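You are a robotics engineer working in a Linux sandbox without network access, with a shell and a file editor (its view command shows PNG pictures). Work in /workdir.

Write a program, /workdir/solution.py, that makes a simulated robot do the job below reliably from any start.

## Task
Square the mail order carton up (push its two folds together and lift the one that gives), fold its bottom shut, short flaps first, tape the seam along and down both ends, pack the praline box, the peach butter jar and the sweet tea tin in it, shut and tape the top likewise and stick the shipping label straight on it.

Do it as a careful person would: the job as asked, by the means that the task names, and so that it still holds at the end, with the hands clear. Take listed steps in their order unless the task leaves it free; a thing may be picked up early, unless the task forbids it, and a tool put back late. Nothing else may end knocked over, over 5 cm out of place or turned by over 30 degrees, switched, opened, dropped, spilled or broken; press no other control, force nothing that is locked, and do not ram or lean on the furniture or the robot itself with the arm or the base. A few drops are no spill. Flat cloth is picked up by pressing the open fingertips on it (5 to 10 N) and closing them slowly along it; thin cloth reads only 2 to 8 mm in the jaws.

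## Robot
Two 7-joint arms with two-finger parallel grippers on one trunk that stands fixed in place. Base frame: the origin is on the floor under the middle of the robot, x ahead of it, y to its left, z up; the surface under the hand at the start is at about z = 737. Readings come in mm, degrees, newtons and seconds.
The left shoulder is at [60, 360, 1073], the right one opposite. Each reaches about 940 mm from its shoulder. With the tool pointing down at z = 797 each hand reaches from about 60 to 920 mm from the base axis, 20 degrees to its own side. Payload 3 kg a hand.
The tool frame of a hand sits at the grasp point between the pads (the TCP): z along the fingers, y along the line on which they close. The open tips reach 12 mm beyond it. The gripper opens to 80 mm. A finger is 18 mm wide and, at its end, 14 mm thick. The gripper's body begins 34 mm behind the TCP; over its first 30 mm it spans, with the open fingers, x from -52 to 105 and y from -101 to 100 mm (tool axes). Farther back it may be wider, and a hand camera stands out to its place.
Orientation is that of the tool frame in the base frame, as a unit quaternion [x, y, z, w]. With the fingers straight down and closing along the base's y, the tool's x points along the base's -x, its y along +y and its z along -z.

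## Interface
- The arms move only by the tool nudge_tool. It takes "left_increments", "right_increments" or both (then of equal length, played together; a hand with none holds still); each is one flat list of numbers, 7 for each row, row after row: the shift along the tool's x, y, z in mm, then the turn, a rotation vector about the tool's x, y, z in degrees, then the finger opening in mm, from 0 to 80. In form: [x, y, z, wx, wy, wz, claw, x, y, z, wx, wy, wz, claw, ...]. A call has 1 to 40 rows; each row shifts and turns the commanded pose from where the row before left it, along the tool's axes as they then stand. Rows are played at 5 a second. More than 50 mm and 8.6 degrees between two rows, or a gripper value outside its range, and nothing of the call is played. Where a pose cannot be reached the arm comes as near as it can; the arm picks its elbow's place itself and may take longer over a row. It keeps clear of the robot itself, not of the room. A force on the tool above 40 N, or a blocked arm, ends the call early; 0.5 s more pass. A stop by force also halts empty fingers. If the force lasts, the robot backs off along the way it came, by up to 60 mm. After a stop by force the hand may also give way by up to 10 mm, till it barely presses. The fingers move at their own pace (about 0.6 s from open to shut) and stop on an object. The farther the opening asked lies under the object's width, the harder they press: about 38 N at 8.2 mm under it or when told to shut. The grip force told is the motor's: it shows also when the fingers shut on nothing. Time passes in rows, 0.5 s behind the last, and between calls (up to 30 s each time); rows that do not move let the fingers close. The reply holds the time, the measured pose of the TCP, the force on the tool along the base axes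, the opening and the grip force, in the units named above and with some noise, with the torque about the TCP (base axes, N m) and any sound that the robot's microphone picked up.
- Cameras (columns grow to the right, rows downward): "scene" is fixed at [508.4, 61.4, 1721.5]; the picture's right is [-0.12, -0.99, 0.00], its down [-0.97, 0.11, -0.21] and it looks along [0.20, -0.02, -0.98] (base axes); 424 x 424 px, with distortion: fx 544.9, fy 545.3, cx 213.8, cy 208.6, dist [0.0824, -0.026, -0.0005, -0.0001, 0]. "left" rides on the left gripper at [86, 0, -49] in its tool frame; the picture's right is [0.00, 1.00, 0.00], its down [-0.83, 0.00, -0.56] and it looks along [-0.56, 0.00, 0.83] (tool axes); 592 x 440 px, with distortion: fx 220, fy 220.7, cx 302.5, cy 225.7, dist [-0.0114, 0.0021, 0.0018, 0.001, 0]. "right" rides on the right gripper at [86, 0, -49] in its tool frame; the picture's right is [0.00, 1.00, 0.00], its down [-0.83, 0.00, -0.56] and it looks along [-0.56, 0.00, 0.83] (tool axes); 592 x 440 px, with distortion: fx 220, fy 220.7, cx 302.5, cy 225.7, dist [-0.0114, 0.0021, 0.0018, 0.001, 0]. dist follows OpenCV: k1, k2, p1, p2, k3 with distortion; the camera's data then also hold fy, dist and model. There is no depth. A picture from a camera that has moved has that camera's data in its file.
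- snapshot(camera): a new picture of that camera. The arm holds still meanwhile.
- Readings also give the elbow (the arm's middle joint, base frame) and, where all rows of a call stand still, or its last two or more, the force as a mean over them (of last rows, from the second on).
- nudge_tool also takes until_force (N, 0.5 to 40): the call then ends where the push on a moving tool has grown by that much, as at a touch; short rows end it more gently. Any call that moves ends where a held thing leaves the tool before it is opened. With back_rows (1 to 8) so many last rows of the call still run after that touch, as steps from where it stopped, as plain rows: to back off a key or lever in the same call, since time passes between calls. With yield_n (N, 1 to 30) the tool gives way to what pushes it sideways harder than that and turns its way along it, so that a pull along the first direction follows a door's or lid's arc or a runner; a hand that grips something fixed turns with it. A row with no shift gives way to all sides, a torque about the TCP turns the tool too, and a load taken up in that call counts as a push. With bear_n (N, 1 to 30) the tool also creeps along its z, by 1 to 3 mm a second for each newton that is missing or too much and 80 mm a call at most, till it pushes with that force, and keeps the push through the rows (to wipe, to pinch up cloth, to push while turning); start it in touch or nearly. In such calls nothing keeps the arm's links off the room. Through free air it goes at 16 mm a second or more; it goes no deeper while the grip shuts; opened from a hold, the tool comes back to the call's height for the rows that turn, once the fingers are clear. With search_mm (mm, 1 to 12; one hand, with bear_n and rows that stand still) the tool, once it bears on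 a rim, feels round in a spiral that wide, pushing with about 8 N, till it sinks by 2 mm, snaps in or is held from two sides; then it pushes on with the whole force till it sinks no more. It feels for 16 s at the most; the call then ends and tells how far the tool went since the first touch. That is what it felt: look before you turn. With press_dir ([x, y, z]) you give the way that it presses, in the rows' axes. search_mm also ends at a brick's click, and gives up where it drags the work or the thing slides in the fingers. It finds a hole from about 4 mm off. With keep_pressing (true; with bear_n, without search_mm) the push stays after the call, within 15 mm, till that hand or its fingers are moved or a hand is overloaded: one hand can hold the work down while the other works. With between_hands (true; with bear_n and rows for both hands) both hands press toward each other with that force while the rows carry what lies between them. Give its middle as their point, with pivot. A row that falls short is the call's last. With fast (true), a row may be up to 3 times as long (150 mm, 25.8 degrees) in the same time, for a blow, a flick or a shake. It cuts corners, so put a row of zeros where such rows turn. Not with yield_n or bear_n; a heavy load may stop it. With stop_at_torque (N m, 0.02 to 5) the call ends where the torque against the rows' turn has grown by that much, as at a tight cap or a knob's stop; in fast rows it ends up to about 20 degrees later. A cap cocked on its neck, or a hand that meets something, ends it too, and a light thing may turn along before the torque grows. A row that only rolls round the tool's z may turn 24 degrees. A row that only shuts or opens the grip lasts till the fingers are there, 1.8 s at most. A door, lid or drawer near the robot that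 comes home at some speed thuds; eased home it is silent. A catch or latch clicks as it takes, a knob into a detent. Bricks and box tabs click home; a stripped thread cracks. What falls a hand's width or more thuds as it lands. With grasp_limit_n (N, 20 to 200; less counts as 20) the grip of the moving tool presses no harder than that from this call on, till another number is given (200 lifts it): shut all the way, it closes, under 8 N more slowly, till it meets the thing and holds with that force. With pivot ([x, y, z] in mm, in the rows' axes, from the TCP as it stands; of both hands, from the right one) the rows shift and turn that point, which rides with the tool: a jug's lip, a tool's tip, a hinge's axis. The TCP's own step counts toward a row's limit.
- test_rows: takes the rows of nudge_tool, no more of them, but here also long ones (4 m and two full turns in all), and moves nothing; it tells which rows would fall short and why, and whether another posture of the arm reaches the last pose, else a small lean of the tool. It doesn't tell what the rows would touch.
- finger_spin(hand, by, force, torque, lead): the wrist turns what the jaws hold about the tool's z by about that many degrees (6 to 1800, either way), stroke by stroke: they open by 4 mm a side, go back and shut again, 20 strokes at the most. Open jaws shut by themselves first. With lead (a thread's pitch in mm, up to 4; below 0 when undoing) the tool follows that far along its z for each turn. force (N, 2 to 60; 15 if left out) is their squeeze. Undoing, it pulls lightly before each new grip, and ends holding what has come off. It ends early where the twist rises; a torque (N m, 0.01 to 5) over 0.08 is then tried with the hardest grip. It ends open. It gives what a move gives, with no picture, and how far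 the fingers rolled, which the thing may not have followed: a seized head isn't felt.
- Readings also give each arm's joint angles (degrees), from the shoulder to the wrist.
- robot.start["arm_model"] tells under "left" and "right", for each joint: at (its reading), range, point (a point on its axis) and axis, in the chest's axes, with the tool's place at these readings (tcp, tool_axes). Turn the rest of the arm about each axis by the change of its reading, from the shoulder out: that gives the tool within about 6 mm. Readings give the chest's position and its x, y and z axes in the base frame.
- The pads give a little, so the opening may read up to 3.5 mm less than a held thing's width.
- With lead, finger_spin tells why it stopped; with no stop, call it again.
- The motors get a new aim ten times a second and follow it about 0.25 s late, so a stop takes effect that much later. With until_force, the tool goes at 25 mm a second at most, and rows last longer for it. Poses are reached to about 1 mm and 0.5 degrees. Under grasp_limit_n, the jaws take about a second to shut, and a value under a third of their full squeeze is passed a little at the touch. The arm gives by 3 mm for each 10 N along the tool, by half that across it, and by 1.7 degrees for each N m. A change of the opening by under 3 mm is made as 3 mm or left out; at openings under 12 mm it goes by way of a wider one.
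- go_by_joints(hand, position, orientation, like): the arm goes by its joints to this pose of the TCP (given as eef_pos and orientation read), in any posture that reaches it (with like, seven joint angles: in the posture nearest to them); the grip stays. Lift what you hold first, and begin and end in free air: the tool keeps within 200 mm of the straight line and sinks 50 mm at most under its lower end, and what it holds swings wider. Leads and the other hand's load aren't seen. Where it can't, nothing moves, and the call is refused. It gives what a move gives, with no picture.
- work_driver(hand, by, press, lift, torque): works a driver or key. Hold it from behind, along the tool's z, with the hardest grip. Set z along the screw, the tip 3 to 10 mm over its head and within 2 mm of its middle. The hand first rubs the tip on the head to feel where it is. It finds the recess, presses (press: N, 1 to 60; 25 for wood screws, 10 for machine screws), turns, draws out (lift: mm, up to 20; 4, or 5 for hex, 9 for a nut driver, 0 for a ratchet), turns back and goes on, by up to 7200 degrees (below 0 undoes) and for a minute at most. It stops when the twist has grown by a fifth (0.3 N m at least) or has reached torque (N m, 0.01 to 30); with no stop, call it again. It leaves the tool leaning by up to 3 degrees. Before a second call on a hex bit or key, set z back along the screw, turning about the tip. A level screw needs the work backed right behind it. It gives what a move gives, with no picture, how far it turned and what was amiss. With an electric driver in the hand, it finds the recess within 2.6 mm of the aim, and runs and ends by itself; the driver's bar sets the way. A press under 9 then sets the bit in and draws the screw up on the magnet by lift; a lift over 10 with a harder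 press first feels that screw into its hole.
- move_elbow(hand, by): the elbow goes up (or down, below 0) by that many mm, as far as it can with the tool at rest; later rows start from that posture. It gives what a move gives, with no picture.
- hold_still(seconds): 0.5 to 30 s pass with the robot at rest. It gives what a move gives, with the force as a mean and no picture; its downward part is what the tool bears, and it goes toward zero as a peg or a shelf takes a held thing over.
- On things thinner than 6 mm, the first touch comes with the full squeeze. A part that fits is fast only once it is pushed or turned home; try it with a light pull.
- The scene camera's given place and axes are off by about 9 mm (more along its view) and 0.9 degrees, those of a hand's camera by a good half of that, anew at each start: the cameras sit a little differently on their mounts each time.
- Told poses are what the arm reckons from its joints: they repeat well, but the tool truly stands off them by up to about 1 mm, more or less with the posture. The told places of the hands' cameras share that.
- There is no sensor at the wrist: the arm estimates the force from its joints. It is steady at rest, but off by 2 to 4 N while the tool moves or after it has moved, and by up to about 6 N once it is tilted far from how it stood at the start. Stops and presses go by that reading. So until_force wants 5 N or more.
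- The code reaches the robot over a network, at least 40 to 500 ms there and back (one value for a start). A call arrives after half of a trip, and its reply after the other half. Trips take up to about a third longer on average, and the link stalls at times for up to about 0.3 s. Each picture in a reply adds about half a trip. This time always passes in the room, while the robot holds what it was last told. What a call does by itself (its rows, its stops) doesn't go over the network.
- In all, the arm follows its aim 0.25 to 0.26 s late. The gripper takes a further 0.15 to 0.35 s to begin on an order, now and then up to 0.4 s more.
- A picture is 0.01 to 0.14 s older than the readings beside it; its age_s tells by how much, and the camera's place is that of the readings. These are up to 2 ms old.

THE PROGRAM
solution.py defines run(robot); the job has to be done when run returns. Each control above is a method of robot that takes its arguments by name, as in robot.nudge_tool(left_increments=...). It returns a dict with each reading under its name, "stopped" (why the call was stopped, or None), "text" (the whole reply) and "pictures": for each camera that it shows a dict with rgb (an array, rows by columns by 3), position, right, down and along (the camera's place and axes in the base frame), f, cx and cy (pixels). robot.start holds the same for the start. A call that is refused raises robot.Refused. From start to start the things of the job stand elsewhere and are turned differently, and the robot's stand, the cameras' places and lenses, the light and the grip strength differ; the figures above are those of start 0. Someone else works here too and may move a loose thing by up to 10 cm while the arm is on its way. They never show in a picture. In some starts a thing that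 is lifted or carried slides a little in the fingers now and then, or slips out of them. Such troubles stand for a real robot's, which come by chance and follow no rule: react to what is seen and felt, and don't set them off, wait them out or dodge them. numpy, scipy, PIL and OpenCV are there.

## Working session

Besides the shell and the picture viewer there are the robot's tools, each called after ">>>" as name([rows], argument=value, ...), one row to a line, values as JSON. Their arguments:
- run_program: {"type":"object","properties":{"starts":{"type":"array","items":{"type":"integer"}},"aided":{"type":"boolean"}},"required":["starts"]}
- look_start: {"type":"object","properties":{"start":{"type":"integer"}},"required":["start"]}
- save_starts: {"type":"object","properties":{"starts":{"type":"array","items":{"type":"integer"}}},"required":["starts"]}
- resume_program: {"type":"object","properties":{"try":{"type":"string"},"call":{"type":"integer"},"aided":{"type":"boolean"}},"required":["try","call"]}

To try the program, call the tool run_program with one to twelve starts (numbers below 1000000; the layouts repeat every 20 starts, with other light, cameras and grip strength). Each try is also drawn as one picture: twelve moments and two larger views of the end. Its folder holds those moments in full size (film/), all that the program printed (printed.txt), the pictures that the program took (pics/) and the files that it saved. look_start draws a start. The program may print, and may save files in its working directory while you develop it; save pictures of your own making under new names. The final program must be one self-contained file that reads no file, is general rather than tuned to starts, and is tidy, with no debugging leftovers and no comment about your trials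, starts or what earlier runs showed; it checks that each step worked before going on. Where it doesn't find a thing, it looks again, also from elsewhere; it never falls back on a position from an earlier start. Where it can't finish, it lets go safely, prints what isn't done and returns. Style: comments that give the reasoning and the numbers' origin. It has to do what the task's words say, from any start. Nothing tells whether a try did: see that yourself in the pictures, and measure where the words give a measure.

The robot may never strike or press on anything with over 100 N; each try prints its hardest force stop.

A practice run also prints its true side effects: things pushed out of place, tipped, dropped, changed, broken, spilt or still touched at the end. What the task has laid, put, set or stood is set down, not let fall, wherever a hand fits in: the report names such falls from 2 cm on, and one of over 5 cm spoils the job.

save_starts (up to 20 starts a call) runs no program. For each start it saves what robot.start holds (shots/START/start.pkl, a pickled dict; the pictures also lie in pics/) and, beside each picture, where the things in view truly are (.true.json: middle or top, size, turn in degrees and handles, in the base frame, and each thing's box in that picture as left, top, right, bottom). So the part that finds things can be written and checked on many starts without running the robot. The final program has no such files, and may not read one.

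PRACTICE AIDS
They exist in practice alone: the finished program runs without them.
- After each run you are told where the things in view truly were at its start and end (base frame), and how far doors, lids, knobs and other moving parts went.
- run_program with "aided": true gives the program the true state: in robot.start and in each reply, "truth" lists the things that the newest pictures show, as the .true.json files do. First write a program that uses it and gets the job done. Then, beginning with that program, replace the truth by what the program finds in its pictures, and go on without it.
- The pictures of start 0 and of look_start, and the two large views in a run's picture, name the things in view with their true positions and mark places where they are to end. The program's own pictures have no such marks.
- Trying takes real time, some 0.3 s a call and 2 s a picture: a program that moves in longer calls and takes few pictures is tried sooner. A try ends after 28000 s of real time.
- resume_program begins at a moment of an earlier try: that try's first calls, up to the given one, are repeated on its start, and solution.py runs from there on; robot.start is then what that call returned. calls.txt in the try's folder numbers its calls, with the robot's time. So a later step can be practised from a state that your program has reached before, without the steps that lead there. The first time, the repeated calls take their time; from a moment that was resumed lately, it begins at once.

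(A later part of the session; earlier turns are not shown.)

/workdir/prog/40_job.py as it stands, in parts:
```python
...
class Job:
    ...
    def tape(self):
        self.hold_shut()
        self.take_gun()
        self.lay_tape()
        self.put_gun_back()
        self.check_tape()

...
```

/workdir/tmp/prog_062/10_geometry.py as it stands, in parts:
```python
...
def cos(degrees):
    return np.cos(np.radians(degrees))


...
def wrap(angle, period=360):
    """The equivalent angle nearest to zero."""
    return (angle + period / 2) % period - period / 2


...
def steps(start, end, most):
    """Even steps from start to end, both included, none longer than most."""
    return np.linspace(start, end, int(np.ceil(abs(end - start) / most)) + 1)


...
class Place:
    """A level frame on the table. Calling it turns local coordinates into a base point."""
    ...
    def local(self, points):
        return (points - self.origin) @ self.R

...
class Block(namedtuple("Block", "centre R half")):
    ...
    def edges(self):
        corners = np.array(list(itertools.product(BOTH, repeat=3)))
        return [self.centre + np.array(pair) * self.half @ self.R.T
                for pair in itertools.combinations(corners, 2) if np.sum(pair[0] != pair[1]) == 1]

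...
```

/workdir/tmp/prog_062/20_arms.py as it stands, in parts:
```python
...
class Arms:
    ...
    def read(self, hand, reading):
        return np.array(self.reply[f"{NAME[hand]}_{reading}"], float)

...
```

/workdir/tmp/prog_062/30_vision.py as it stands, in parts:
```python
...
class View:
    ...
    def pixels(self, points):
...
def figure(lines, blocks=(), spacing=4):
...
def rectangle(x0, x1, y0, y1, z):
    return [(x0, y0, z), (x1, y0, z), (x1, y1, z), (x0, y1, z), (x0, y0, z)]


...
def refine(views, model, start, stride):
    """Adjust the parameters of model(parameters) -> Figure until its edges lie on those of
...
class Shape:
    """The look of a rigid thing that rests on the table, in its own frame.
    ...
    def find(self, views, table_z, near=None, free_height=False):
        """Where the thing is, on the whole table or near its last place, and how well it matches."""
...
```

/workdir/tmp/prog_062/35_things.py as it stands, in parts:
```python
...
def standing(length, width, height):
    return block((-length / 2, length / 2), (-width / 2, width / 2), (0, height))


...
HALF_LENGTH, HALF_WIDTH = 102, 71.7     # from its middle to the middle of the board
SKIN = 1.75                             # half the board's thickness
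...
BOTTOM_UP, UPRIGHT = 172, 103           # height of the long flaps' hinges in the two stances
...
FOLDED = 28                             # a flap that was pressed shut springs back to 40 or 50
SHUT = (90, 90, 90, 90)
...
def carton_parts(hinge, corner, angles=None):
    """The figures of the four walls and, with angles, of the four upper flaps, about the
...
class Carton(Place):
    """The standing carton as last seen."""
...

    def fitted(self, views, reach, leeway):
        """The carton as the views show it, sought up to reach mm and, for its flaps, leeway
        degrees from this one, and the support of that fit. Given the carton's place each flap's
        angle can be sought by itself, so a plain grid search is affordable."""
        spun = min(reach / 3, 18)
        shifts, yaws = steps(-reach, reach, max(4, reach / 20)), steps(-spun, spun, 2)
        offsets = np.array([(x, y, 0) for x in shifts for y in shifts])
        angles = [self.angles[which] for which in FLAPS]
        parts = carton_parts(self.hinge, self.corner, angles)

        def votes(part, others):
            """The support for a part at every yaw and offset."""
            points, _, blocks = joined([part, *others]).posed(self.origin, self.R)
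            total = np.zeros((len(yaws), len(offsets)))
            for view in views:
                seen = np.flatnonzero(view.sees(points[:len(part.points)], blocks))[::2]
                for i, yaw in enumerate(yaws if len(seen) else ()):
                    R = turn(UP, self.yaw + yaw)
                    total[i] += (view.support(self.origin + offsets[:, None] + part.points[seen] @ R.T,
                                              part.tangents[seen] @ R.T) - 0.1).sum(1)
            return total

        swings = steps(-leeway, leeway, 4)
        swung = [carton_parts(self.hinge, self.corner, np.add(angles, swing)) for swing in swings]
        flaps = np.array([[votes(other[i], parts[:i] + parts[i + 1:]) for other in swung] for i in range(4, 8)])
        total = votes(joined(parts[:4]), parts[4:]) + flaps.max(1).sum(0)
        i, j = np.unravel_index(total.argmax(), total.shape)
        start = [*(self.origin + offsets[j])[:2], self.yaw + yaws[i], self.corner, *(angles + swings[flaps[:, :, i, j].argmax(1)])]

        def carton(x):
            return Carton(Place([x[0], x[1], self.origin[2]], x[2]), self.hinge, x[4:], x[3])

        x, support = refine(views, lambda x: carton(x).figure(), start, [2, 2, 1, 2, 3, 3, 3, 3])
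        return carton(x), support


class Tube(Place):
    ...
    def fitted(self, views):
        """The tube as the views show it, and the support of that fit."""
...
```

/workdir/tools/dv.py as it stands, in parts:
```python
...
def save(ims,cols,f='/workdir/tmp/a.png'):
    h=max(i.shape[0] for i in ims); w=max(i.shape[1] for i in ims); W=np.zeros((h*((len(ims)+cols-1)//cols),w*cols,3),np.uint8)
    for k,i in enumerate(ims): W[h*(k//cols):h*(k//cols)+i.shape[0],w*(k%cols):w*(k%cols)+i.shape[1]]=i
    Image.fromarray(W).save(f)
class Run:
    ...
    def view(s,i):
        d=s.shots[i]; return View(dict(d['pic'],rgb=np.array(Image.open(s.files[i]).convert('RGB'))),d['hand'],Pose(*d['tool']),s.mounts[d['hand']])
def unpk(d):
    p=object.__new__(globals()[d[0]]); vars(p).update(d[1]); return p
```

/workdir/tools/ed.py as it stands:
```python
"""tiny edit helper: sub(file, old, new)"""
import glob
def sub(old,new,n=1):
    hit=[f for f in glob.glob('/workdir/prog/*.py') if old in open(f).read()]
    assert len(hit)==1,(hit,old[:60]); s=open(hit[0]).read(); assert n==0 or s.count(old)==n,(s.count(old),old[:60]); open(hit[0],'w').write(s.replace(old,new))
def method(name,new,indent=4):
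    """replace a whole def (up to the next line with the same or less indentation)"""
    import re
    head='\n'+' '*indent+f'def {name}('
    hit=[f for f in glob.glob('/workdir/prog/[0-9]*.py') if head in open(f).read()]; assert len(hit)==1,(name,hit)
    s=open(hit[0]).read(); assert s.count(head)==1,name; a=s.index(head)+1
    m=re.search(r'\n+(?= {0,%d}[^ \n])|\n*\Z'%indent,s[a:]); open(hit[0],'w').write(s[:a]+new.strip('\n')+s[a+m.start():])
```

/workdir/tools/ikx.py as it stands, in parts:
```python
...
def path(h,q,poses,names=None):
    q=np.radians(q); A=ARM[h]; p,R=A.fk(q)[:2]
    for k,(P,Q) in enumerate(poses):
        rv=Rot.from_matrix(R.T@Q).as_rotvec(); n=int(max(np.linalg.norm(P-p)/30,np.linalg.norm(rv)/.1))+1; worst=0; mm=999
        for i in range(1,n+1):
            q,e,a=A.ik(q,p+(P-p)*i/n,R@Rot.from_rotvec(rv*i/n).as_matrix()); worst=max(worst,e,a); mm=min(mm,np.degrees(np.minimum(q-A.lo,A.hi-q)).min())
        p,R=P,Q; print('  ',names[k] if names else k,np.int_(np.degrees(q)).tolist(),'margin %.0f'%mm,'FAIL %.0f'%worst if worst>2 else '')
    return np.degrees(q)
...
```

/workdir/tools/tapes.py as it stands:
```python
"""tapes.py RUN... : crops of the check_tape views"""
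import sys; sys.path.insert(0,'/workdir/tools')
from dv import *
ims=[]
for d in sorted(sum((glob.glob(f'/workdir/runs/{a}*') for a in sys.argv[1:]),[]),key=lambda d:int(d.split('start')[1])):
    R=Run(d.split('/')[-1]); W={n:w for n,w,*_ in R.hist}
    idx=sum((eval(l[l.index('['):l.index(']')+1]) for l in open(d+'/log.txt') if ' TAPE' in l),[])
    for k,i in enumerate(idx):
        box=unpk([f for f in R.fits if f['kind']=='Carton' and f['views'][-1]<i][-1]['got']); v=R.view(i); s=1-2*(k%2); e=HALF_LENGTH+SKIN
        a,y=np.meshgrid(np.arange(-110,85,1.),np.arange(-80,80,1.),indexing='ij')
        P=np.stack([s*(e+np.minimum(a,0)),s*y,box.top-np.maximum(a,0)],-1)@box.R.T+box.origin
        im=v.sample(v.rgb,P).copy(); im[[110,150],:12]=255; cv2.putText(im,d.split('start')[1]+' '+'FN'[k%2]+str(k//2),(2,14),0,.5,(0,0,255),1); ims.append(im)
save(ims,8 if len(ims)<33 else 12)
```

```bash
cd /workdir && export OMP_NUM_THREADS=1 && grep -E "FIT Carton|TAPE|STAGE 1[0-9]" runs/065_start130/log.txt | sed -E 's/ b\[[^]]*\]//' | cut -c1-170; grep -h TAPE runs/065_start124/log.txt runs/065_start113/log.txt; python tools/tapes.py 065_start113 065_start124 065_start130 065_start125
```

```text
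  FIT Carton [28, 29] [632.8, -65.3, 736.8] -5.8 s0.39 c86 [2, -2, 1, -1] err[2.7, -0.0] -0.2 w85 t[0 ? 1 -0] in[629, -65, 904] y-6 0.6s
  FIT Carton [30, 31] [633.6, -63.8, 736.8] -7.3 s0.39 c90 [60, 0, -3, -2] err[-0.0, 0.3] 0.3 w87 t[0 ? 0 2] in[630, -63, 904] y-7 0.5s
  FIT Carton [32, 33] [634.3, -67.0, 736.8] -7.9 s0.40 c90 [60, 55, 0, -4] err[0.2, 0.5] 0.9 w87 t[0 ? 2 0] in[631, -66, 904] y-7 0.6s
  FIT Carton [34, 35] [632.8, -63.9, 736.8] -10.0 s0.35 c92 [87, 85, 48, 49] err[1.1, -1.0] 1.0 w89 t[0 ? 1 1] in[633, -65, 904] y-9 0.5s
  FIT Carton [36, 37] [632.4, -63.1, 736.8] -8.9 s0.31 c91 [71, 104, 90, 90] err[1.8, 1.4] -0.1 w90 t[0 ? -0 3] in[634, -62, 904] y-9 0.4s
  TAPE [41, 42, 43] [0.93, 0.97, 0.85, 0.88]
  FIT Carton [49, 50] [631.1, -60.5, 736.8] -9.7 s0.39 c91 [94, 102, 76, 70] err[3.6, -2.0] 1.7 w90 t[0 ? 1 2] in[634, -63, 904] y-8 0.4s
== STAGE 10 see_box call 287
  FIT Carton [51, 52] [626.0, -59.6, 736.8] -10.2 s0.39 c90 [-2, 0, 2, 0] err[-0.3, -0.4] 0.2 w90 t[0 0 0 1] in[626, -60, 745] y170 0.5s
== STAGE 11 spread_top call 291
  FIT Carton [53, 54] [627.5, -60.9, 736.8] -10.4 s0.43 c91 [-4, 2, -67, -67] err[-3.2, 1.4] 0.4 w90 t[0 0 -67 -66] in[625, -59, 745] y170 0.5s
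  FIT Carton [55, 56] [625.8, -59.5, 736.8] -10.7 s0.46 c90 [-54, 2, -66, -67] err[-1.3, 0.3] 0.7 w90 t[1 -55 -67 -66] in[625, -59, 745] y170 0.5s
== STAGE 12 pack call 313
  FIT Carton [60, 61] [625.0, -59.7, 736.8] -10.4 s0.48 c90 [-54, 2, -67, -66] err[-0.7, 1.7] 0.4 w90 t[1 -55 -67 -66] in[625, -58, 745] y170 0.5s
  FIT Carton [65, 66] [625.4, -59.5, 736.8] -10.5 s0.48 c90 [-55, 2, -67, -67] err[-1.1, 1.4] 0.5 w90 t[1 -55 -67 -66] in[625, -58, 745] y170 0.5s
  FIT Carton [70, 71] [625.6, -59.5, 736.8] -10.4 s0.49 c90 [-55, 2, -67, -67] err[-1.2, 1.4] 0.4 w90 t[1 -55 -67 -66] in[625, -58, 745] y170 0.4s
== STAGE 13 fold_short_top_flaps call 383
  FIT Carton [72, 73] [630.1, -61.2, 736.8] -9.9 s0.52 c91 [60, 0, -67, -67] err[-1.6, 1.0] -0.1 w90 t[-1 61 -67 -66] in[629, -60, 745] y170 0.5s
  FIT Carton [74, 75] [630.0, -61.5, 736.8] -9.9 s0.48 c90 [61, 58, -67, -66] err[-1.6, 1.3] -0.1 w90 t[56 61 -67 -66] in[629, -60, 745] y170 0.5s
== STAGE 14 fold_long_top_flaps call 407
  FIT Carton [76, 77] [636.0, -61.6, 736.8] -9.7 s0.37 c92 [86, 85, 41, 38] err[1.7, -0.1] 0.7 w90 t[86 86 39 42] in[638, -62, 745] y171 0.5s
== STAGE 15 tape call 421
  FIT Carton [78, 79] [635.9, -63.3, 736.8] -9.2 s0.26 c91 [85, 82, 91, 90] err[1.5, 1.6] 0.2 w90 t[90 90 90 90] in[638, -62, 745] y171 0.4s
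  FIT Carton [78, 79, 80] [625.5, -61.8, 736.8] -9.1 s0.32 c102 [169, 28, 88, 92] err[12.0, 1.7] 0.1 w90 t[90 90 90 90] in[638, -62, 745] y171 6.1s
  TAPE [84, 85, 86] [0.51, 0.98, 0.82, 0.83]
== STAGE 16 stick_label call 498
  FIT Carton [88, 89] [622.1, -60.6, 736.8] -8.5 s0.30 c104 [74, 94, 73, 70] err[16.7, 0.1] -0.5 w90 t[90 90 90 90] in[639, -63, 745] y171 0.5s
== STAGE 17 check_label call 527
  FIT Carton [92, 93] [622.5, -60.7, 736.8] -8.5 s0.28 c104 [97, 77, 72, 70] err[16.3, 0.2] -0.5 w90 t[90 90 90 90] in[639, -63, 745] y171 0.4s
  TAPE [41, 42, 43] [0.44, 0.97, 0.92, 0.96]
  TAPE [56, 57, 58] [0.89, 0.97, 0.94, 0.96]
  TAPE [95, 96, 97] [0.92, 0.97, 0.96, 0.91]
  TAPE [38, 39, 40] [0.93, 0.96, 0.95, 0.78]
  TAPE [89, 90, 91] [0.58, 0.96, 0.92, 0.7]
```

View /workdir/tmp/a.png

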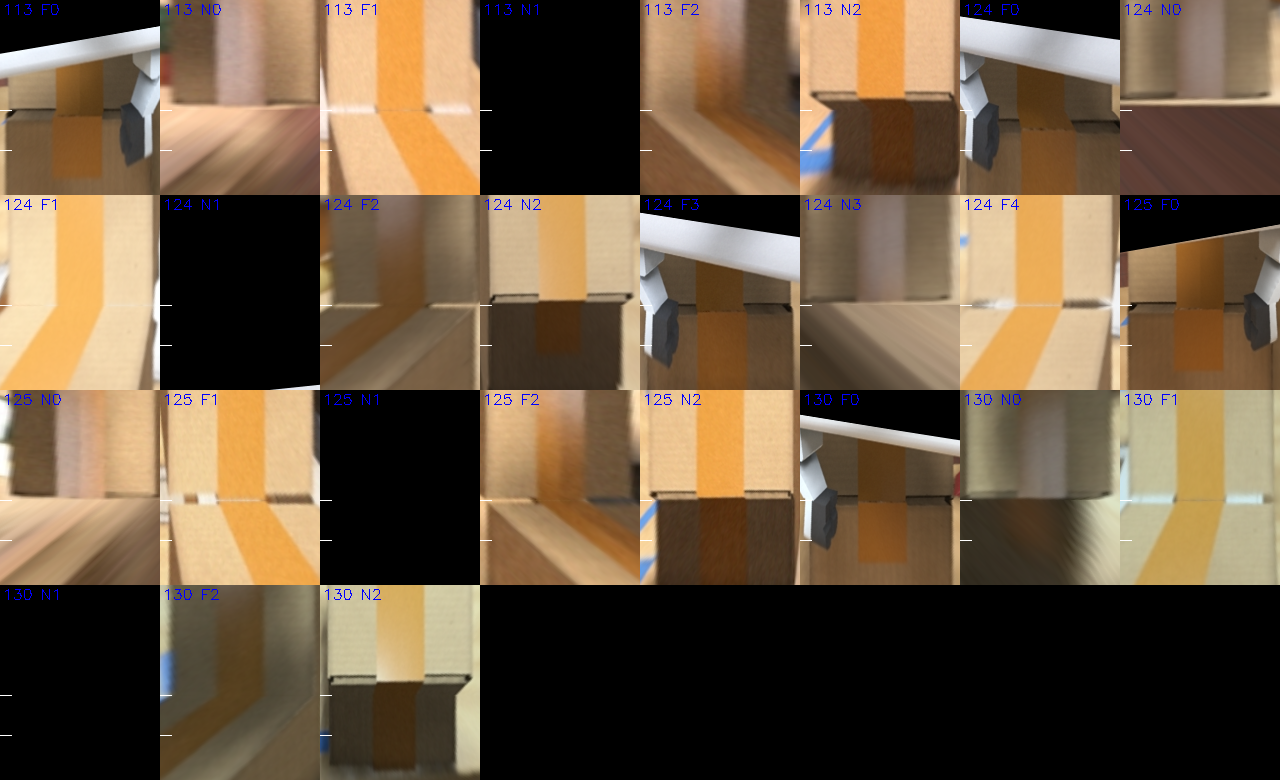

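```bash
cd /workdir && export OMP_NUM_THREADS=1 && sed -i "s/idx=sum((eval(l\[l.index('\['):l.index('\]')+1\])/idx=sum((eval(l[l.index('['):l.index(']')+1])[::2]/" tools/tapes.py && awk '/STAGE 8/,/TROUBLE/' runs/065_start124/log.txt | grep -v "take" | sed -E 's/ t\[[^]]*\]//; s/ w90//' | cut -c1-170
```

```text
== STAGE 8 tape call 184
#185 hold_shut:1528 nu t442 l[1,0,0]F[-3,0,0]w64 r[0,-1,0]F[-2,2,0]w80 b[87 87 49 46] in[631,-17,913] y5 
#186 hold_shut:1529 nu t445 l[1,-1,4]F[-3,2,6]w64 r[-1,-1,0]F[-2,2,0]w80 b[88 88 69 67] in[632,-16,913] y5 
#187 hold_shut:1531 nu t447 l[1,-1,4]F[-2,0,7]w52 r[-1,-1,0]F[-2,2,0]w80 b[89 89 79 78] in[631,-13,913] y5 
#188 hold_shut:1532 nu t449 l[1,-2,6]F[-1,1,9]w50 r[-1,-1,0]F[-2,2,0]w80 b[90 90 88 89] in[631,-13,913] y5 
#189 hold_shut:1532 nu t450 l[1,-2,9]F[-2,2,15]w50 r[-1,-1,0]F[-2,2,0]w80 b[90 90 90 90] in[631,-14,913] y5 
#191 see_box:997 nu t452 l[1,-2,9]F[-1,1,14]w50 r[0,0,1]F[0,-1,0]w80 b[90 90 90 90] in[631,-14,913] y5 
#192 see_box:997 ho t454 l[1,-2,9]F[-2,1,15]w50 r[0,-1,1]F[0,-1,0]w80 b[90 90 90 90] in[631,-14,913] y5 
  FIT Carton [36, 37] [621.2, -14.7, 747.8] 4.8 s0.28 c97 [83, 81, 87, 90] err[10.2, -0.1] 0.2 b[90 90 90 90] in[631, -14, 913] y5 0.4s
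#195 travel:1099 nu t459 l[1,-2,8]F[-1,0,14]w50 r[1,1,-1]F[0,0,3]w44 b[90 90 90 90] in[631,-14,913] y5 
  FIT gun [38] [743.8, -413.1, 747.8] 9.4 s0.82 err[0.2, 0.1] -0.4 tilt0 0.8s
  FIT gun [39] [743.6, -412.8, 747.8] 9.4 s0.68 err[0.4, -0.2] -0.4 tilt0 0.9s
  ROLLER 40 [-3.0, -2.5] s0.66
#210 lay_tape:1598 nu t496 l[1,-2,8]F[-1,1,15]w51 r[2,0,-1]F[-3,-1,-5]w22 b[90 90 90 90] in[631,-14,913] y5 
#211 lay_tape:1599 nu t497 l[1,-2,8]F[-2,1,15]w51 r[2,0,-1]F[1,-1,-6]w22 b[90 90 90 90] in[631,-14,913] y5 
#212 lay_tape:1599 nu t498 l[1,-2,8]F[-2,1,16]w51 r[3,-1,-1]F[2,0,-4]w22 b[90 90 90 90] in[631,-14,913] y5 {'heard': 'rip'}
#213 lay_tape:1601 nu t503 l[1,-2,8]F[-2,1,15]w51 r[3,0,0]F[3,0,-4]w22 b[90 90 90 90] in[631,-14,913] y5 {'heard': 'rip, rip'}
#214 lay_tape:1602 nu t509 l[1,-2,8]F[-2,1,15]w51 r[1,0,-1]F[-1,0,-4]w22 b[90 90 90 90] in[631,-14,913] y5 
#215 lay_tape:1603 nu t511 l[1,-2,8]F[-2,1,15]w51 r[1,0,2]F[0,0,2]w22 b[90 90 90 90] in[631,-14,913] y5 {'heard': 'rip'}
#216 lay_tape:1603 nu t512 l[1,-2,8]F[-1,0,15]w51 r[2,0,3]F[0,0,6]w22 b[90 90 90 90] in[631,-14,913] y5 
#217 lay_tape:1604 nu t514 l[1,-2,8]F[-2,1,15]w51 r[2,0,3]F[1,0,6]w22 b[90 90 90 90] in[631,-14,913] y5 {'heard': 'rip'}
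#218 lay_tape:1612 nu t520 l[2,0,0]F[-2,1,0]w80 r[2,0,3]F[0,-1,6]w22 b[90 90 90 90] in[631,-14,913] y5 
#219 lay_tape:1615 nu t522 l[1,-1,4]F[-3,2,6]w80 r[2,0,3]F[0,-1,6]w22 b[90 90 90 90] in[631,-14,913] y5 
#220 lay_tape:1615 nu t524 l[1,-1,9]F[-6,2,16]w80 r[2,0,3]F[0,-1,6]w22 b[90 90 90 90] in[631,-14,913] y5 
#221 lay_tape:1616 nu t532 l[1,-1,9]F[-6,1,16]w80 r[1,1,0]F[-2,0,-6]w22 b[90 90 90 90] in[631,-14,913] y5 {'heard': 'rip, rip, rip, rip, rip'}
#222 lay_tape:1617 nu t540 l[1,-1,9]F[-6,0,16]w80 r[0,0,1]F[-2,0,-4]w22 b[90 90 90 90] in[631,-14,913] y5 
#223 lay_tape:1618 nu t541 l[1,-1,9]F[-6,1,17]w80 r[0,1,1]F[-2,0,-6]w22 b[90 90 90 90] in[631,-14,913] y5 
#224 lay_tape:1618 nu t542 l[1,-1,9]F[-6,0,16]w80 r[0,1,1]F[-3,1,-5]w22 b[90 90 90 90] in[631,-14,913] y5 
#225 lay_tape:1618 nu t544 l[1,-1,9]F[-6,0,16]w80 r[0,0,1]F[-2,0,-5]w22 b[90 90 90 90] in[631,-14,913] y5 
#226 lay_tape:1618 nu t545 l[1,-1,9]F[-6,1,16]w80 r[0,0,1]F[-2,0,-5]w22 b[90 90 90 90] in[631,-14,913] y5 
#227 lay_tape:1618 nu t546 l[1,-1,9]F[-6,0,16]w80 r[0,0,1]F[-2,0,-5]w22 b[90 90 90 90] in[631,-14,913] y5 
#228 lay_tape:1618 nu t547 l[1,-1,9]F[-5,0,16]w80 r[0,0,1]F[-2,0,-5]w22 b[90 90 90 90] in[631,-14,913] y4 
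#229 lay_tape:1618 nu t548 l[1,-1,9]F[-6,0,16]w80 r[0,0,0]F[-2,0,-5]w22 b[90 90 90 90] in[631,-14,913] y4 
#230 lay_tape:1618 nu t549 l[1,-1,9]F[-5,0,16]w80 r[0,1,1]F[-2,-1,-5]w22 b[90 90 90 90] in[631,-14,913] y4 
#231 lay_tape:1618 nu t551 l[1,-1,9]F[-6,0,16]w80 r[0,0,1]F[-2,0,-5]w22 b[90 90 90 90] in[631,-14,913] y4 
#232 lay_tape:1618 nu t552 l[1,-1,9]F[-6,0,16]w80 r[-1,1,0]F[-4,0,-5]w22 b[90 90 90 90] in[631,-14,913] y5 {'heard': 'rip'}
#233 lay_tape:1619 nu t555 l[2,0,9]F[-2,0,15]w80 r[-2,0,0]F[-7,0,-2]w22 b[90 90 90 90] in[633,-14,913] y5 {'heard': 'rip, rip'}
#234 lay_tape:1620 nu t557 l[2,0,9]F[-3,0,15]w80 r[0,1,1]F[-1,0,-4]w22 b[90 90 90 90] in[633,-14,913] y5 
#235 lay_tape:1623 nu t561 l[2,0,9]F[-3,0,15]w80 r[1,0,1]F[-1,0,-4]w22 b[90 90 90 90] in[633,-14,913] y5 
#236 lay_tape:1623 nu t563 l[2,0,9]F[-2,1,15]w80 r[1,1,1]F[-2,-2,-4]w22 b[90 90 90 90] in[633,-14,913] y5 
#237 lay_tape:1623 nu t564 l[2,0,9]F[-2,0,15]w80 r[1,1,0]F[-2,0,-4]w22 b[90 90 90 90] in[633,-14,913] y5 
#238 lay_tape:1623 nu t566 l[2,0,9]F[-3,0,15]w80 r[0,0,0]F[-2,0,-4]w22 b[90 90 90 90] in[633,-14,913] y5 {'heard': 'snap'}
#239 lay_tape:1626 nu t570 l[2,0,9]F[-2,1,15]w80 r[1,1,1]F[0,-1,-5]w22 b[90 90 90 90] in[633,-14,913] y5 
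#240 lay_tape:1627 nu t572 l[2,0,9]F[-2,0,15]w80 r[1,1,2]F[-2,0,-5]w22 b[90 90 90 90] in[633,-14,913] y5 
#241 lay_tape:1628 nu t575 l[1,0,1]F[-2,1,0]w80 r[1,0,0]F[0,1,-5]w22 b[90 90 90 90] in[633,-14,913] y5 
#243 travel:1099 nu t580 l[1,0,1]F[-2,1,0]w80 r[1,1,0]F[0,0,-2]w22 b[90 90 90 90] in[633,-14,913] y5 
#244 put_down:1131 nu t585 l[1,0,1]F[-1,1,0]w80 r[-1,1,0]F[0,-1,-2]w22 b[90 90 90 90] in[633,-14,913] y5 
#245 put_down:1132 nu t587 l[1,0,0]F[-1,1,0]w80 r[-1,0,0]F[0,-1,-2]w22 b[90 90 90 90] in[633,-14,913] y5 
#246 put_down:1135 nu t589 l[1,0,1]F[-1,1,0]w80 r[-1,0,1]F[-1,0,2]w36 b[90 90 90 90] in[633,-14,913] y5 
#247 put_down:1137 nu t591 l[1,0,0]F[-1,1,0]w80 r[-1,1,0]F[0,1,0]w36 b[90 90 90 90] in[633,-14,913] y5 
#248 put_gun_back:1569 nu t594 l[1,0,0]F[-1,1,0]w80 r[0,0,1]F[-2,-1,1]w80 b[90 90 90 90] in[633,-14,913] y5 
#249 check_tape:1575 nu t599 l[0,0,0]F[0,1,-1]w80 r[-1,1,1]F[0,-2,2]w80 w? b[90 90 90 90] in[633,-14,913] y5 
#250 check_tape:1575 ho t601 l[0,0,0]F[0,1,-1]w80 r[-1,1,1]F[1,-1,2]w80 w? b[90 90 90 90] in[633,-14,913] y5 
#253 check_tape:1576 nu t606 l[0,0,0]F[0,1,-1]w80 r[-1,0,0]F[0,0,0]w80 b[90 90 90 90] in[633,-14,913] y5 
#254 check_tape:1577 nu t609 l[-1,0,-1]F[-1,0,-1]w80 r[0,0,0]F[-1,0,1]w80 b[90 90 90 90] in[633,-14,913] y5 
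#255 check_tape:1577 ho t610 l[-1,0,0]F[-1,0,-1]w80 r[0,0,0]F[0,1,1]w80 b[90 90 90 90] in[633,-14,913] y5 
#257 check_tape:1578 nu t613 l[0,1,1]F[0,1,0]w80 r[0,0,0]F[-1,0,1]w80 b[90 90 90 90] in[633,-14,913] y5 
  TAPE [41, 42, 43] [0.44, 0.97, 0.92, 0.96]
== TROUBLE Trouble('no tape shows on the far end') ['tape:1542', 'check_tape:1581']
```

```bash
cd /workdir && export OMP_NUM_THREADS=1 && nproc && python - <<'EOF'
import sys; sys.path.insert(0,'tools')
from ed import *
sub("""        start = [*(self.origin + offsets[j])[:2], self.yaw + yaws[i], self.corner, *(angles + swings[flaps[:, :, i, j].argmax(1)])]

        def carton(x):
            return Carton(Place([x[0], x[1], self.origin[2]], x[2]), self.hinge, x[4:], x[3])

        x, support = refine(views, lambda x: carton(x).figure(), start, [2, 2, 1, 2, 3, 3, 3, 3])
""","""        start = [*(self.origin + offsets[j])[:2], self.yaw + yaws[i], *(angles + swings[flaps[:, :, i, j].argmax(1)]), corner]
        free = 3 if not leeway else 7 if square else 8

        def carton(x):
            x = np.r_[x, start[free:]]
            return Carton(Place([x[0], x[1], self.origin[2]], x[2]), self.hinge, x[3:7], x[7])

        x, support = refine(views, lambda x: carton(x).figure(), start[:free], [2, 2, 1, 3, 3, 3, 3, 2][:free])
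""",1)
sub("""        parts = carton_parts(self.hinge, self.corner, angles)
""","""        square = self.hinge == UPRIGHT or min(angles) > FOLDED      # the folded bottom keeps it so
        corner = 90 if square else self.corner
        parts = carton_parts(self.hinge, corner, angles)
""",1)
sub("carton_parts(self.hinge, self.corner, np.add(angles, swing))","carton_parts(self.hinge, corner, np.add(angles, swing))",1)
EOF
cat > tools/boxfit.py <<'EOF'
"""boxfit.py : refit stored carton views"""
import sys; sys.path.insert(0,'/workdir/tools')
from dv import *
import dv
from multiprocessing import Pool
def one(name):
    R=Run(name); out=[]; W={n:w for n,w,*_ in R.hist}
    for f in R.fits:
        if f['kind']!='Carton' or len(f['views'])>2: continue
        g=unpk(f['guess']); old=unpk(f['got']); T={}
        for i in f['views']: T.update(R.shots[i]['truth'])
        if 'inside' not in T: continue
        e='bottom' if g.hinge==BOTTOM_UP else 'top'; a=[T[k]['now'] for k in(f'front {e} flap',f'back {e} flap') if k in T]
        shut=bool(a) and min(a)>85
        if len(sys.argv)>1 and not shut: continue
        V=[R.view(i) for i in f['views']]
        if shut: g=Carton(g,g.hinge,SHUT)
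        p,s=g.fitted(V,20,0 if shut else 28)
        w=next((T[k]['now'] for k in('left wall','right wall') if k in T),90); mid=np.array(T['inside']['top'])+np.sign(cos(T['inside']['yaw']))*71.7*cos(w)*p.ex
        out.append((name,f['stage'],shut,f['views'],[*old.local(mid)[:2],wrap(T['inside']['yaw']-old.yaw,180),f['sup']],[*p.local(mid)[:2],wrap(T['inside']['yaw']-p.yaw,180),s]))
    return out
O=sum(Pool(4).map(one,[d.split('/')[-1] for d in sorted(glob.glob('/workdir/runs/06[1256789]_*'))]),[])
np.set_printoptions(precision=2)
for key in sorted({o[1:3] for o in O}):
    for k in(4,5):
        A=np.array([o[k] for o in O if o[1:3]==key]); print(key,len(A),'old new'.split()[k-4],'mean',A.mean(0),'sd',A.std(0),'max',abs(A).max(0)[:3],'min s %.2f'%A[:,3].min())
for o in O:
    if np.hypot(*o[5][:2])>4.5: print(o[:4],np.array(o[5]))
EOF
time python tools/boxfit.py
```

```text
1
(5, False) 28 old mean [ 2.78 -1.23  0.29  0.38] sd [1.35 1.36 0.75 0.02] max [4.97 5.49 2.75] min s 0.34
(5, False) 28 new mean [ 2.78 -1.23  0.29  0.38] sd [1.35 1.36 0.75 0.02] max [4.97 5.49 2.75] min s 0.34
(6, False) 56 old mean [-0.03  0.09  0.76  0.39] sd [1.12 1.08 0.83 0.02] max [2.47 2.66 3.04] min s 0.35
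(6, False) 56 new mean [-0.03  0.09  0.76  0.39] sd [1.12 1.08 0.83 0.02] max [2.47 2.66 3.04] min s 0.35
(7, False) 28 old mean [ 1.1  -0.77  0.63  0.37] sd [1.59 1.18 0.67 0.02] max [6.07 4.09 1.75] min s 0.33
(7, False) 28 new mean [ 0.62 -0.66  0.43  0.36] sd [1.86 1.44 0.67 0.03] max [4.01 4.19 1.68] min s 0.32
(8, False) 3 old mean [ 0.37 -1.88  2.4   0.37] sd [0.1  0.55 0.34 0.01] max [0.51 2.66 2.81] min s 0.36
(8, False) 3 new mean [-0.21 -3.72  0.81  0.38] sd [0.48 1.68 1.18 0.03] max [0.85 5.03 2.35] min s 0.35
(8, True) 30 old mean [ 1.97 -0.9   0.16  0.34] sd [1.95 0.95 0.34 0.04] max [10.18  3.41  0.95] min s 0.27
(8, True) 30 new mean [ 1.58 -0.97  0.3   0.35] sd [1.1  1.57 0.79 0.03] max [4.47 7.9  4.32] min s 0.22
(9, True) 26 old mean [ 2.4  -1.02  0.45  0.39] sd [1.06 1.23 0.74 0.02] max [4.47 3.9  2.61] min s 0.34
(9, True) 26 new mean [ 1.26 -0.17  0.46  0.3 ] sd [2.13 0.81 0.62 0.02] max [5.56 1.77 1.58] min s 0.26
(10, False) 26 old mean [ 1.22 -0.65  0.11  0.4 ] sd [1.   1.12 0.55 0.02] max [3.38 3.89 1.67] min s 0.37
(10, False) 26 new mean [ 1.17 -0.17 -0.12  0.4 ] sd [1.18 0.75 0.42 0.02] max [3.67 1.27 1.03] min s 0.36
(11, False) 52 old mean [-0.65 -0.01  0.01  0.46] sd [1.06 0.67 0.34 0.03] max [3.19 1.66 0.72] min s 0.41
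(11, False) 52 new mean [-0.65  0.07 -0.07  0.46] sd [1.1  0.65 0.33 0.03] max [2.4  1.73 0.64] min s 0.41
(12, False) 79 old mean [0.06 0.02 0.   0.5 ] sd [0.6  0.61 0.31 0.02] max [1.41 1.69 0.62] min s 0.46
(12, False) 79 new mean [ 0.06  0.1  -0.06  0.5 ] sd [0.63 0.6  0.3  0.02] max [1.43 1.74 0.63] min s 0.46
(13, False) 50 old mean [-1.21 -0.03 -0.04  0.49] sd [0.63 0.72 0.37 0.02] max [2.33 1.93 0.75] min s 0.45
(13, False) 50 new mean [-1.24 -0.04 -0.12  0.49] sd [0.6  0.73 0.37 0.02] max [2.47 1.92 0.67] min s 0.45
(14, False) 25 old mean [ 0.46 -0.63  0.39  0.39] sd [1.28 1.01 0.46 0.03] max [3.94 3.35 1.43] min s 0.32
(14, False) 25 new mean [ 0.16 -0.56  0.11  0.38] sd [1.44 1.37 0.63 0.03] max [3.97 4.25 1.48] min s 0.33
(15, True) 27 old mean [ 1.47 -0.92  0.11  0.33] sd [1.07 1.01 0.39 0.04] max [4.14 4.05 0.76] min s 0.26
(15, True) 27 new mean [ 1.02 -0.83 -0.    0.36] sd [0.95 1.22 0.35 0.04] max [3.49 4.2  0.71] min s 0.21
(16, True) 30 old mean [ 2.06 -0.8   0.16  0.42] sd [2.87 0.88 0.33 0.04] max [16.72  3.09  0.8 ] min s 0.30
(16, True) 30 new mean [ 0.4  -1.13  0.08  0.31] sd [1.56 4.18 0.42 0.02] max [ 3.98 23.18  0.96] min s 0.25
(17, True) 25 old mean [ 1.93 -0.91  0.27  0.37] sd [3.07 1.05 0.45 0.04] max [16.3   3.46  1.48] min s 0.28
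(17, True) 25 new mean [ 0.11 -1.38  0.07  0.37] sd [1.4  0.89 0.43 0.03] max [3.88 3.78 0.8 ] min s 0.32
('062_start113', 5, False, [28, 29]) [ 4.59 -3.58  1.2   0.36]
('062_start113', 8, False, [41, 42]) [-0.85 -4.78  0.61  0.35]
('062_start113', 8, False, [49, 50]) [-0.09 -5.03 -0.52  0.41]
('062_start115', 8, True, [33, 34]) [4.47 2.1  0.48 0.29]
('065_start113', 5, False, [25, 26]) [ 4.37 -5.49  2.75  0.37]
('065_start121', 16, True, [106, 107]) [ -0.82 -23.18   0.25   0.3 ]
('065_start124', 8, True, [51, 52]) [-1.66 -7.9   4.32  0.22]
('065_start125', 9, True, [49, 50]) [ 5.56 -1.77  0.13  0.28]
('065_start125', 17, True, [91, 92]) [ 3.88 -2.63  0.04  0.36]
('065_start126', 5, False, [28, 29]) [ 4.97 -3.31 -0.8   0.36]
real	2m9.182s
user	4m10.136s
sys	0m1.730s
```

```bash
cd /workdir && export OMP_NUM_THREADS=1 && cat > tmp/v.py <<'EOF'
import sys; sys.path.insert(0,'/workdir/tools')
from dv import *
ims=[]
for name,idx,h in (('065_start130',[78,79],UPRIGHT),('065_start124',[51,52],BOTTOM_UP),('065_start121',[106,107],UPRIGHT),('065_start125',[49,50],BOTTOM_UP)):
    R=Run(name); T={}
    for i in idx: T.update(R.shots[i]['truth'])
    z=R.stages[1][2]['z']; box=Carton(Place([*T['inside']['top'][:2],z],wrap(T['inside']['yaw'],180)),h,SHUT)
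    for i in idx:
        v=R.view(i); uv=np.clip(v.pixels(box.figure().points),0,[591,439]); a=np.maximum(np.int_(uv.min(0))-25,0); b=np.int_(uv.max(0))+25
        im=v.rgb[a[1]:b[1],a[0]:b[0]][::-1,::-1]; s=min(330/im.shape[1],330/im.shape[0]); ims.append(cv2.resize(im,None,fx=s,fy=s,interpolation=cv2.INTER_CUBIC))
save(ims,4)
EOF
python tmp/v.py
```

```text
(no output)
```

View /workdir/tmp/a.png

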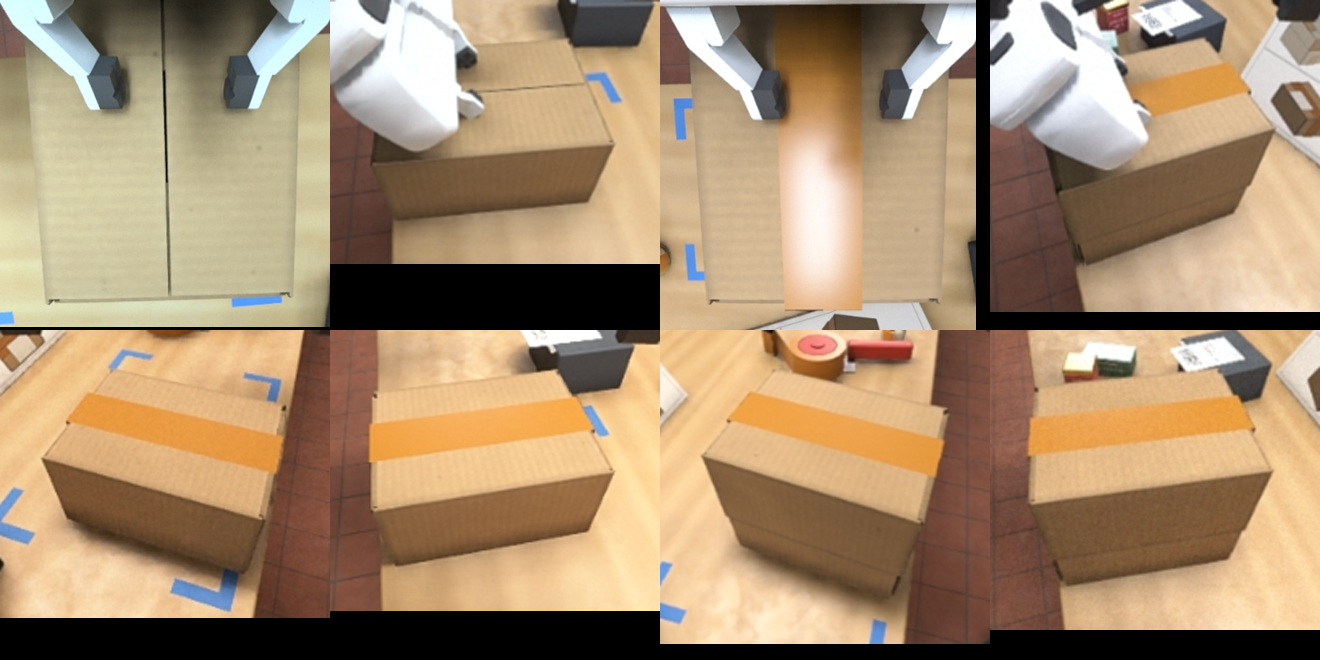

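```bash
cd /workdir && export OMP_NUM_THREADS=1 && python - <<'EOF'
import sys; sys.path.insert(0,'tools')
from ed import *
sub("""        start = [*(self.origin + offsets[j])[:2], self.yaw + yaws[i], *(angles + swings[flaps[:, :, i, j].argmax(1)]), corner]
        free = 3 if not leeway else 7 if square else 8

        def carton(x):
            x = np.r_[x, start[free:]]
            return Carton(Place([x[0], x[1], self.origin[2]], x[2]), self.hinge, x[3:7], x[7])

        x, support = refine(views, lambda x: carton(x).figure(), start[:free], [2, 2, 1, 3, 3, 3, 3, 2][:free])
""","""        start = [*(self.origin + offsets[j])[:2], self.yaw + yaws[i], *(angles + swings[flaps[:, :, i, j].argmax(1)]), corner]
        free = 7 if square else 8

        def carton(x):
            return Carton(Place([x[0], x[1], self.origin[2]], x[2]), self.hinge, x[3:7], *x[7:])

        x, support = refine(views, lambda x: carton(x).figure(), start[:free], [2, 2, 1, 3, 3, 3, 3, 2][:free])
""",1)
sub("""    def fitted(self, views, reach, leeway):
""","""    def fitted_shut(self, views):
        \"\"\"The shut carton as the views show it, and the support of that fit. It is taken as a
        plain cuboid, since its seam could be mistaken for an edge of the tape.\"\"\"
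        x, y = HALF_LENGTH + SKIN, HALF_WIDTH + SKIN
        body = standing(2 * x, 2 * y, self.top)
        shape = Shape([rectangle(-x, x, -y, y, self.top)], self.yaw + steps(-18, 18, 2), whole=figure(body.edges(), [body]))
        place, support = shape.find(views, self.origin[2], self)
        return Carton(place, self.hinge, SHUT), support

    def fitted(self, views, reach, leeway):
""",1)
s=open('tools/boxfit.py').read().replace("p,s=g.fitted(V,20,0 if shut else 28)","p,s=g.fitted_shut(V) if shut else g.fitted(V,20,28)"); open('tools/boxfit.py','w').write(s)
EOF
time python tools/boxfit.py s
```

```text
(8, True) 30 old mean [ 1.97 -0.9   0.16  0.34] sd [1.95 0.95 0.34 0.04] max [10.18  3.41  0.95] min s 0.27
(8, True) 30 new mean [4.96 2.01 0.2  0.39] sd [ 1.71 13.08  0.29  0.03] max [ 7.6  72.15  0.85] min s 0.35
(9, True) 26 old mean [ 2.4  -1.01  0.45  0.39] sd [1.06 1.23 0.74 0.02] max [4.47 3.89 2.61] min s 0.34
(9, True) 26 new mean [-0.77 -0.05  0.01  0.45] sd [0.58 0.62 0.35 0.03] max [1.49 1.74 0.71] min s 0.39
(15, True) 27 old mean [ 1.47 -0.92  0.11  0.33] sd [1.07 1.01 0.39 0.04] max [4.14 4.05 0.76] min s 0.26
(15, True) 27 new mean [ 4.52 -0.33 -0.05  0.39] sd [1.71 1.36 0.37 0.03] max [6.24 3.1  0.87] min s 0.33
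(16, True) 30 old mean [ 2.06 -0.8   0.16  0.42] sd [2.87 0.88 0.33 0.04] max [16.72  3.09  0.8 ] min s 0.30
(16, True) 30 new mean [-0.35 -0.2  -0.01  0.47] sd [1.09 0.55 0.38 0.03] max [3.22 1.58 0.85] min s 0.42
(17, True) 25 old mean [ 1.93 -0.91  0.27  0.37] sd [3.07 1.05 0.45 0.04] max [16.3   3.45  1.48] min s 0.28
(17, True) 25 new mean [-0.57 -0.29 -0.01  0.46] sd [0.62 0.62 0.35 0.03] max [1.77 1.42 0.65] min s 0.41
('061_start101', 8, True, [36, 37]) [ 7.6  72.15  0.2   0.37]
('061_start101', 15, True, [78, 79]) [5.83 0.27 0.05 0.4 ]
('061_start87', 8, True, [30, 31]) [ 6.27 -1.97 -0.38  0.38]
('061_start89', 8, True, [36, 37]) [5.49 1.19 0.66 0.43]
('061_start89', 15, True, [78, 79]) [5.09 1.67 0.09 0.41]
('061_start92', 8, True, [53, 54]) [5.68 0.85 0.07 0.39]
('061_start92', 15, True, [92, 93]) [ 5.96 -0.08  0.18  0.37]
('061_start96', 8, True, [36, 37]) [5.31 0.21 0.63 0.45]
('061_start96', 15, True, [75, 76]) [ 4.78 -0.61  0.44  0.43]
('061_start98', 8, True, [36, 37]) [4.99 1.14 0.15 0.36]
('062_start102', 8, True, [50, 51]) [ 6.28 -0.4   0.2   0.41]
('062_start105', 8, True, [36, 37]) [5.11 0.69 0.43 0.44]
('062_start110', 8, True, [36, 37]) [ 5.71 -0.15  0.43  0.39]
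('062_start110', 15, True, [75, 76]) [4.95 0.26 0.39 0.36]
('062_start111', 8, True, [36, 37]) [5.64 0.19 0.   0.41]
('062_start111', 15, True, [78, 79]) [4.78 2.25 0.29 0.37]
('062_start113', 8, True, [36, 37]) [ 6.3  -3.05  0.23  0.4 ]
('062_start115', 8, True, [33, 34]) [5.77 0.47 0.54 0.38]
('062_start115', 15, True, [74, 75]) [ 6.    1.84 -0.62  0.34]
('062_start118', 15, True, [77, 78]) [ 5.36 -1.01 -0.42  0.37]
('065_start113', 8, True, [33, 34]) [ 6.56 -2.84  0.09  0.38]
('065_start113', 15, True, [72, 73]) [ 5.91 -1.86 -0.09  0.37]
('065_start120', 8, True, [36, 37]) [ 6.1  -1.83 -0.45  0.38]
('065_start120', 15, True, [75, 76]) [ 5.94 -1.44 -0.47  0.4 ]
('065_start121', 8, True, [36, 37]) [ 5.1   0.23 -0.22  0.38]
('065_start121', 15, True, [97, 98]) [ 5.28 -0.71 -0.01  0.36]
('065_start122', 15, True, [75, 76]) [5.56 0.86 0.16 0.37]
('065_start123', 8, True, [33, 34]) [6.36 1.55 0.85 0.39]
('065_start123', 15, True, [72, 73]) [ 6.14  1.69 -0.47  0.35]
('065_start124', 8, True, [36, 37]) [ 6.22 -1.48  0.35  0.4 ]
('065_start124', 15, True, [90, 91]) [ 5.98 -1.12 -0.87  0.37]
('065_start125', 8, True, [36, 37]) [ 5.2  -0.9   0.24  0.43]
('065_start125', 15, True, [78, 79]) [ 5.21 -1.73 -0.15  0.47]
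('065_start126', 8, True, [36, 37]) [ 5.33 -0.21 -0.12  0.4 ]
('065_start126', 15, True, [75, 76]) [ 4.54 -1.57  0.27  0.39]
('065_start127', 8, True, [30, 31]) [5.84 1.   0.09 0.42]
('065_start128', 8, True, [33, 34]) [5.83 1.08 0.33 0.37]
('065_start128', 15, True, [72, 73]) [6.24 1.4  0.2  0.33]
('065_start129', 8, True, [39, 40]) [ 4.15 -1.77  0.19  0.36]
('065_start130', 8, True, [36, 37]) [ 5.48  0.42 -0.13  0.4 ]
('065_start130', 15, True, [78, 79]) [ 5.3   0.71 -0.06  0.4 ]
real	0m16.224s
user	0m30.252s
sys	0m0.608s
```

```bash
cd /workdir && export OMP_NUM_THREADS=1 && python - <<'EOF'
import sys; sys.path.insert(0,'tools')
from ed import *
sub("""        body = standing(2 * x, 2 * y, self.top)
        shape = Shape([rectangle(-x, x, -y, y, self.top)], self.yaw + steps(-18, 18, 2), whole=figure(body.edges(), [body]))
        place, support = shape.find(views, self.origin[2], self)
""","""        body, lid = standing(2 * x, 2 * y, self.top - SKIN), rectangle(3 - HALF_LENGTH, HALF_LENGTH - 3, -y, y, self.top)
        shape = Shape([lid], self.yaw + steps(-18, 18, 2), whole=figure(body.edges() + [lid[1:3], lid[3:]], [body]))
        place, support = shape.find(views, self.origin[2], self)
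""",1)
EOF
python tools/boxfit.py s | grep -v old | head -20;  sed 's/p,s=g.fitted_shut(V) if shut else/p,s=/' tools/boxfit.py > tmp/b2.py; python tmp/b2.py s | grep -v old | head -20
```

```text
(8, True) 30 new mean [ 2.74 -0.79  0.16  0.38] sd [1.1  1.09 0.31 0.03] max [4.22 4.1  0.73] min s 0.30
(9, True) 26 new mean [-1.03 -0.4   0.04  0.41] sd [0.56 1.1  0.36 0.03] max [1.76 3.38 0.84] min s 0.36
(15, True) 27 new mean [ 2.05 -0.79 -0.01  0.38] sd [1.44 1.27 0.38 0.04] max [4.38 3.74 0.73] min s 0.29
(16, True) 30 new mean [-0.45 -0.63 -0.03  0.42] sd [1.51 0.88 0.42 0.03] max [4.09 3.   0.9 ] min s 0.36
(17, True) 25 new mean [-0.62 -0.99 -0.11  0.42] sd [1.27 1.05 0.41 0.03] max [3.73 3.33 0.84] min s 0.37
('062_start115', 15, True, [74, 75]) [ 4.15  2.34 -0.27  0.29]
('065_start113', 8, True, [33, 34]) [ 2.09 -4.1   0.03  0.34]
(8, True) 30 new mean [ 1.59 -0.77  0.19  0.35] sd [0.83 0.75 0.28 0.03] max [3.29 2.09 0.55] min s 0.28
(9, True) 26 new mean [ 2.39 -0.67  0.18  0.38] sd [1.43 1.14 0.44 0.03] max [4.27 3.52 1.4 ] min s 0.32
(15, True) 27 new mean [ 1.27 -0.76  0.01  0.34] sd [0.95 1.14 0.37 0.04] max [3.49 4.06 0.66] min s 0.26
(16, True) 30 new mean [ 1.65 -0.63 -0.03  0.41] sd [1.49 0.91 0.39 0.03] max [3.95 2.58 0.86] min s 0.36
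(17, True) 25 new mean [ 1.31 -0.64  0.04  0.35] sd [1.46 1.09 0.46 0.03] max [3.51 3.24 1.08] min s 0.30
('065_start113', 9, True, [43, 44]) [ 4.1  -2.82  0.1   0.36]
('065_start113', 16, True, [93, 94]) [ 3.75 -2.58  0.2   0.4 ]
('065_start125', 9, True, [49, 50]) [ 4.27 -2.57 -0.22  0.35]
```

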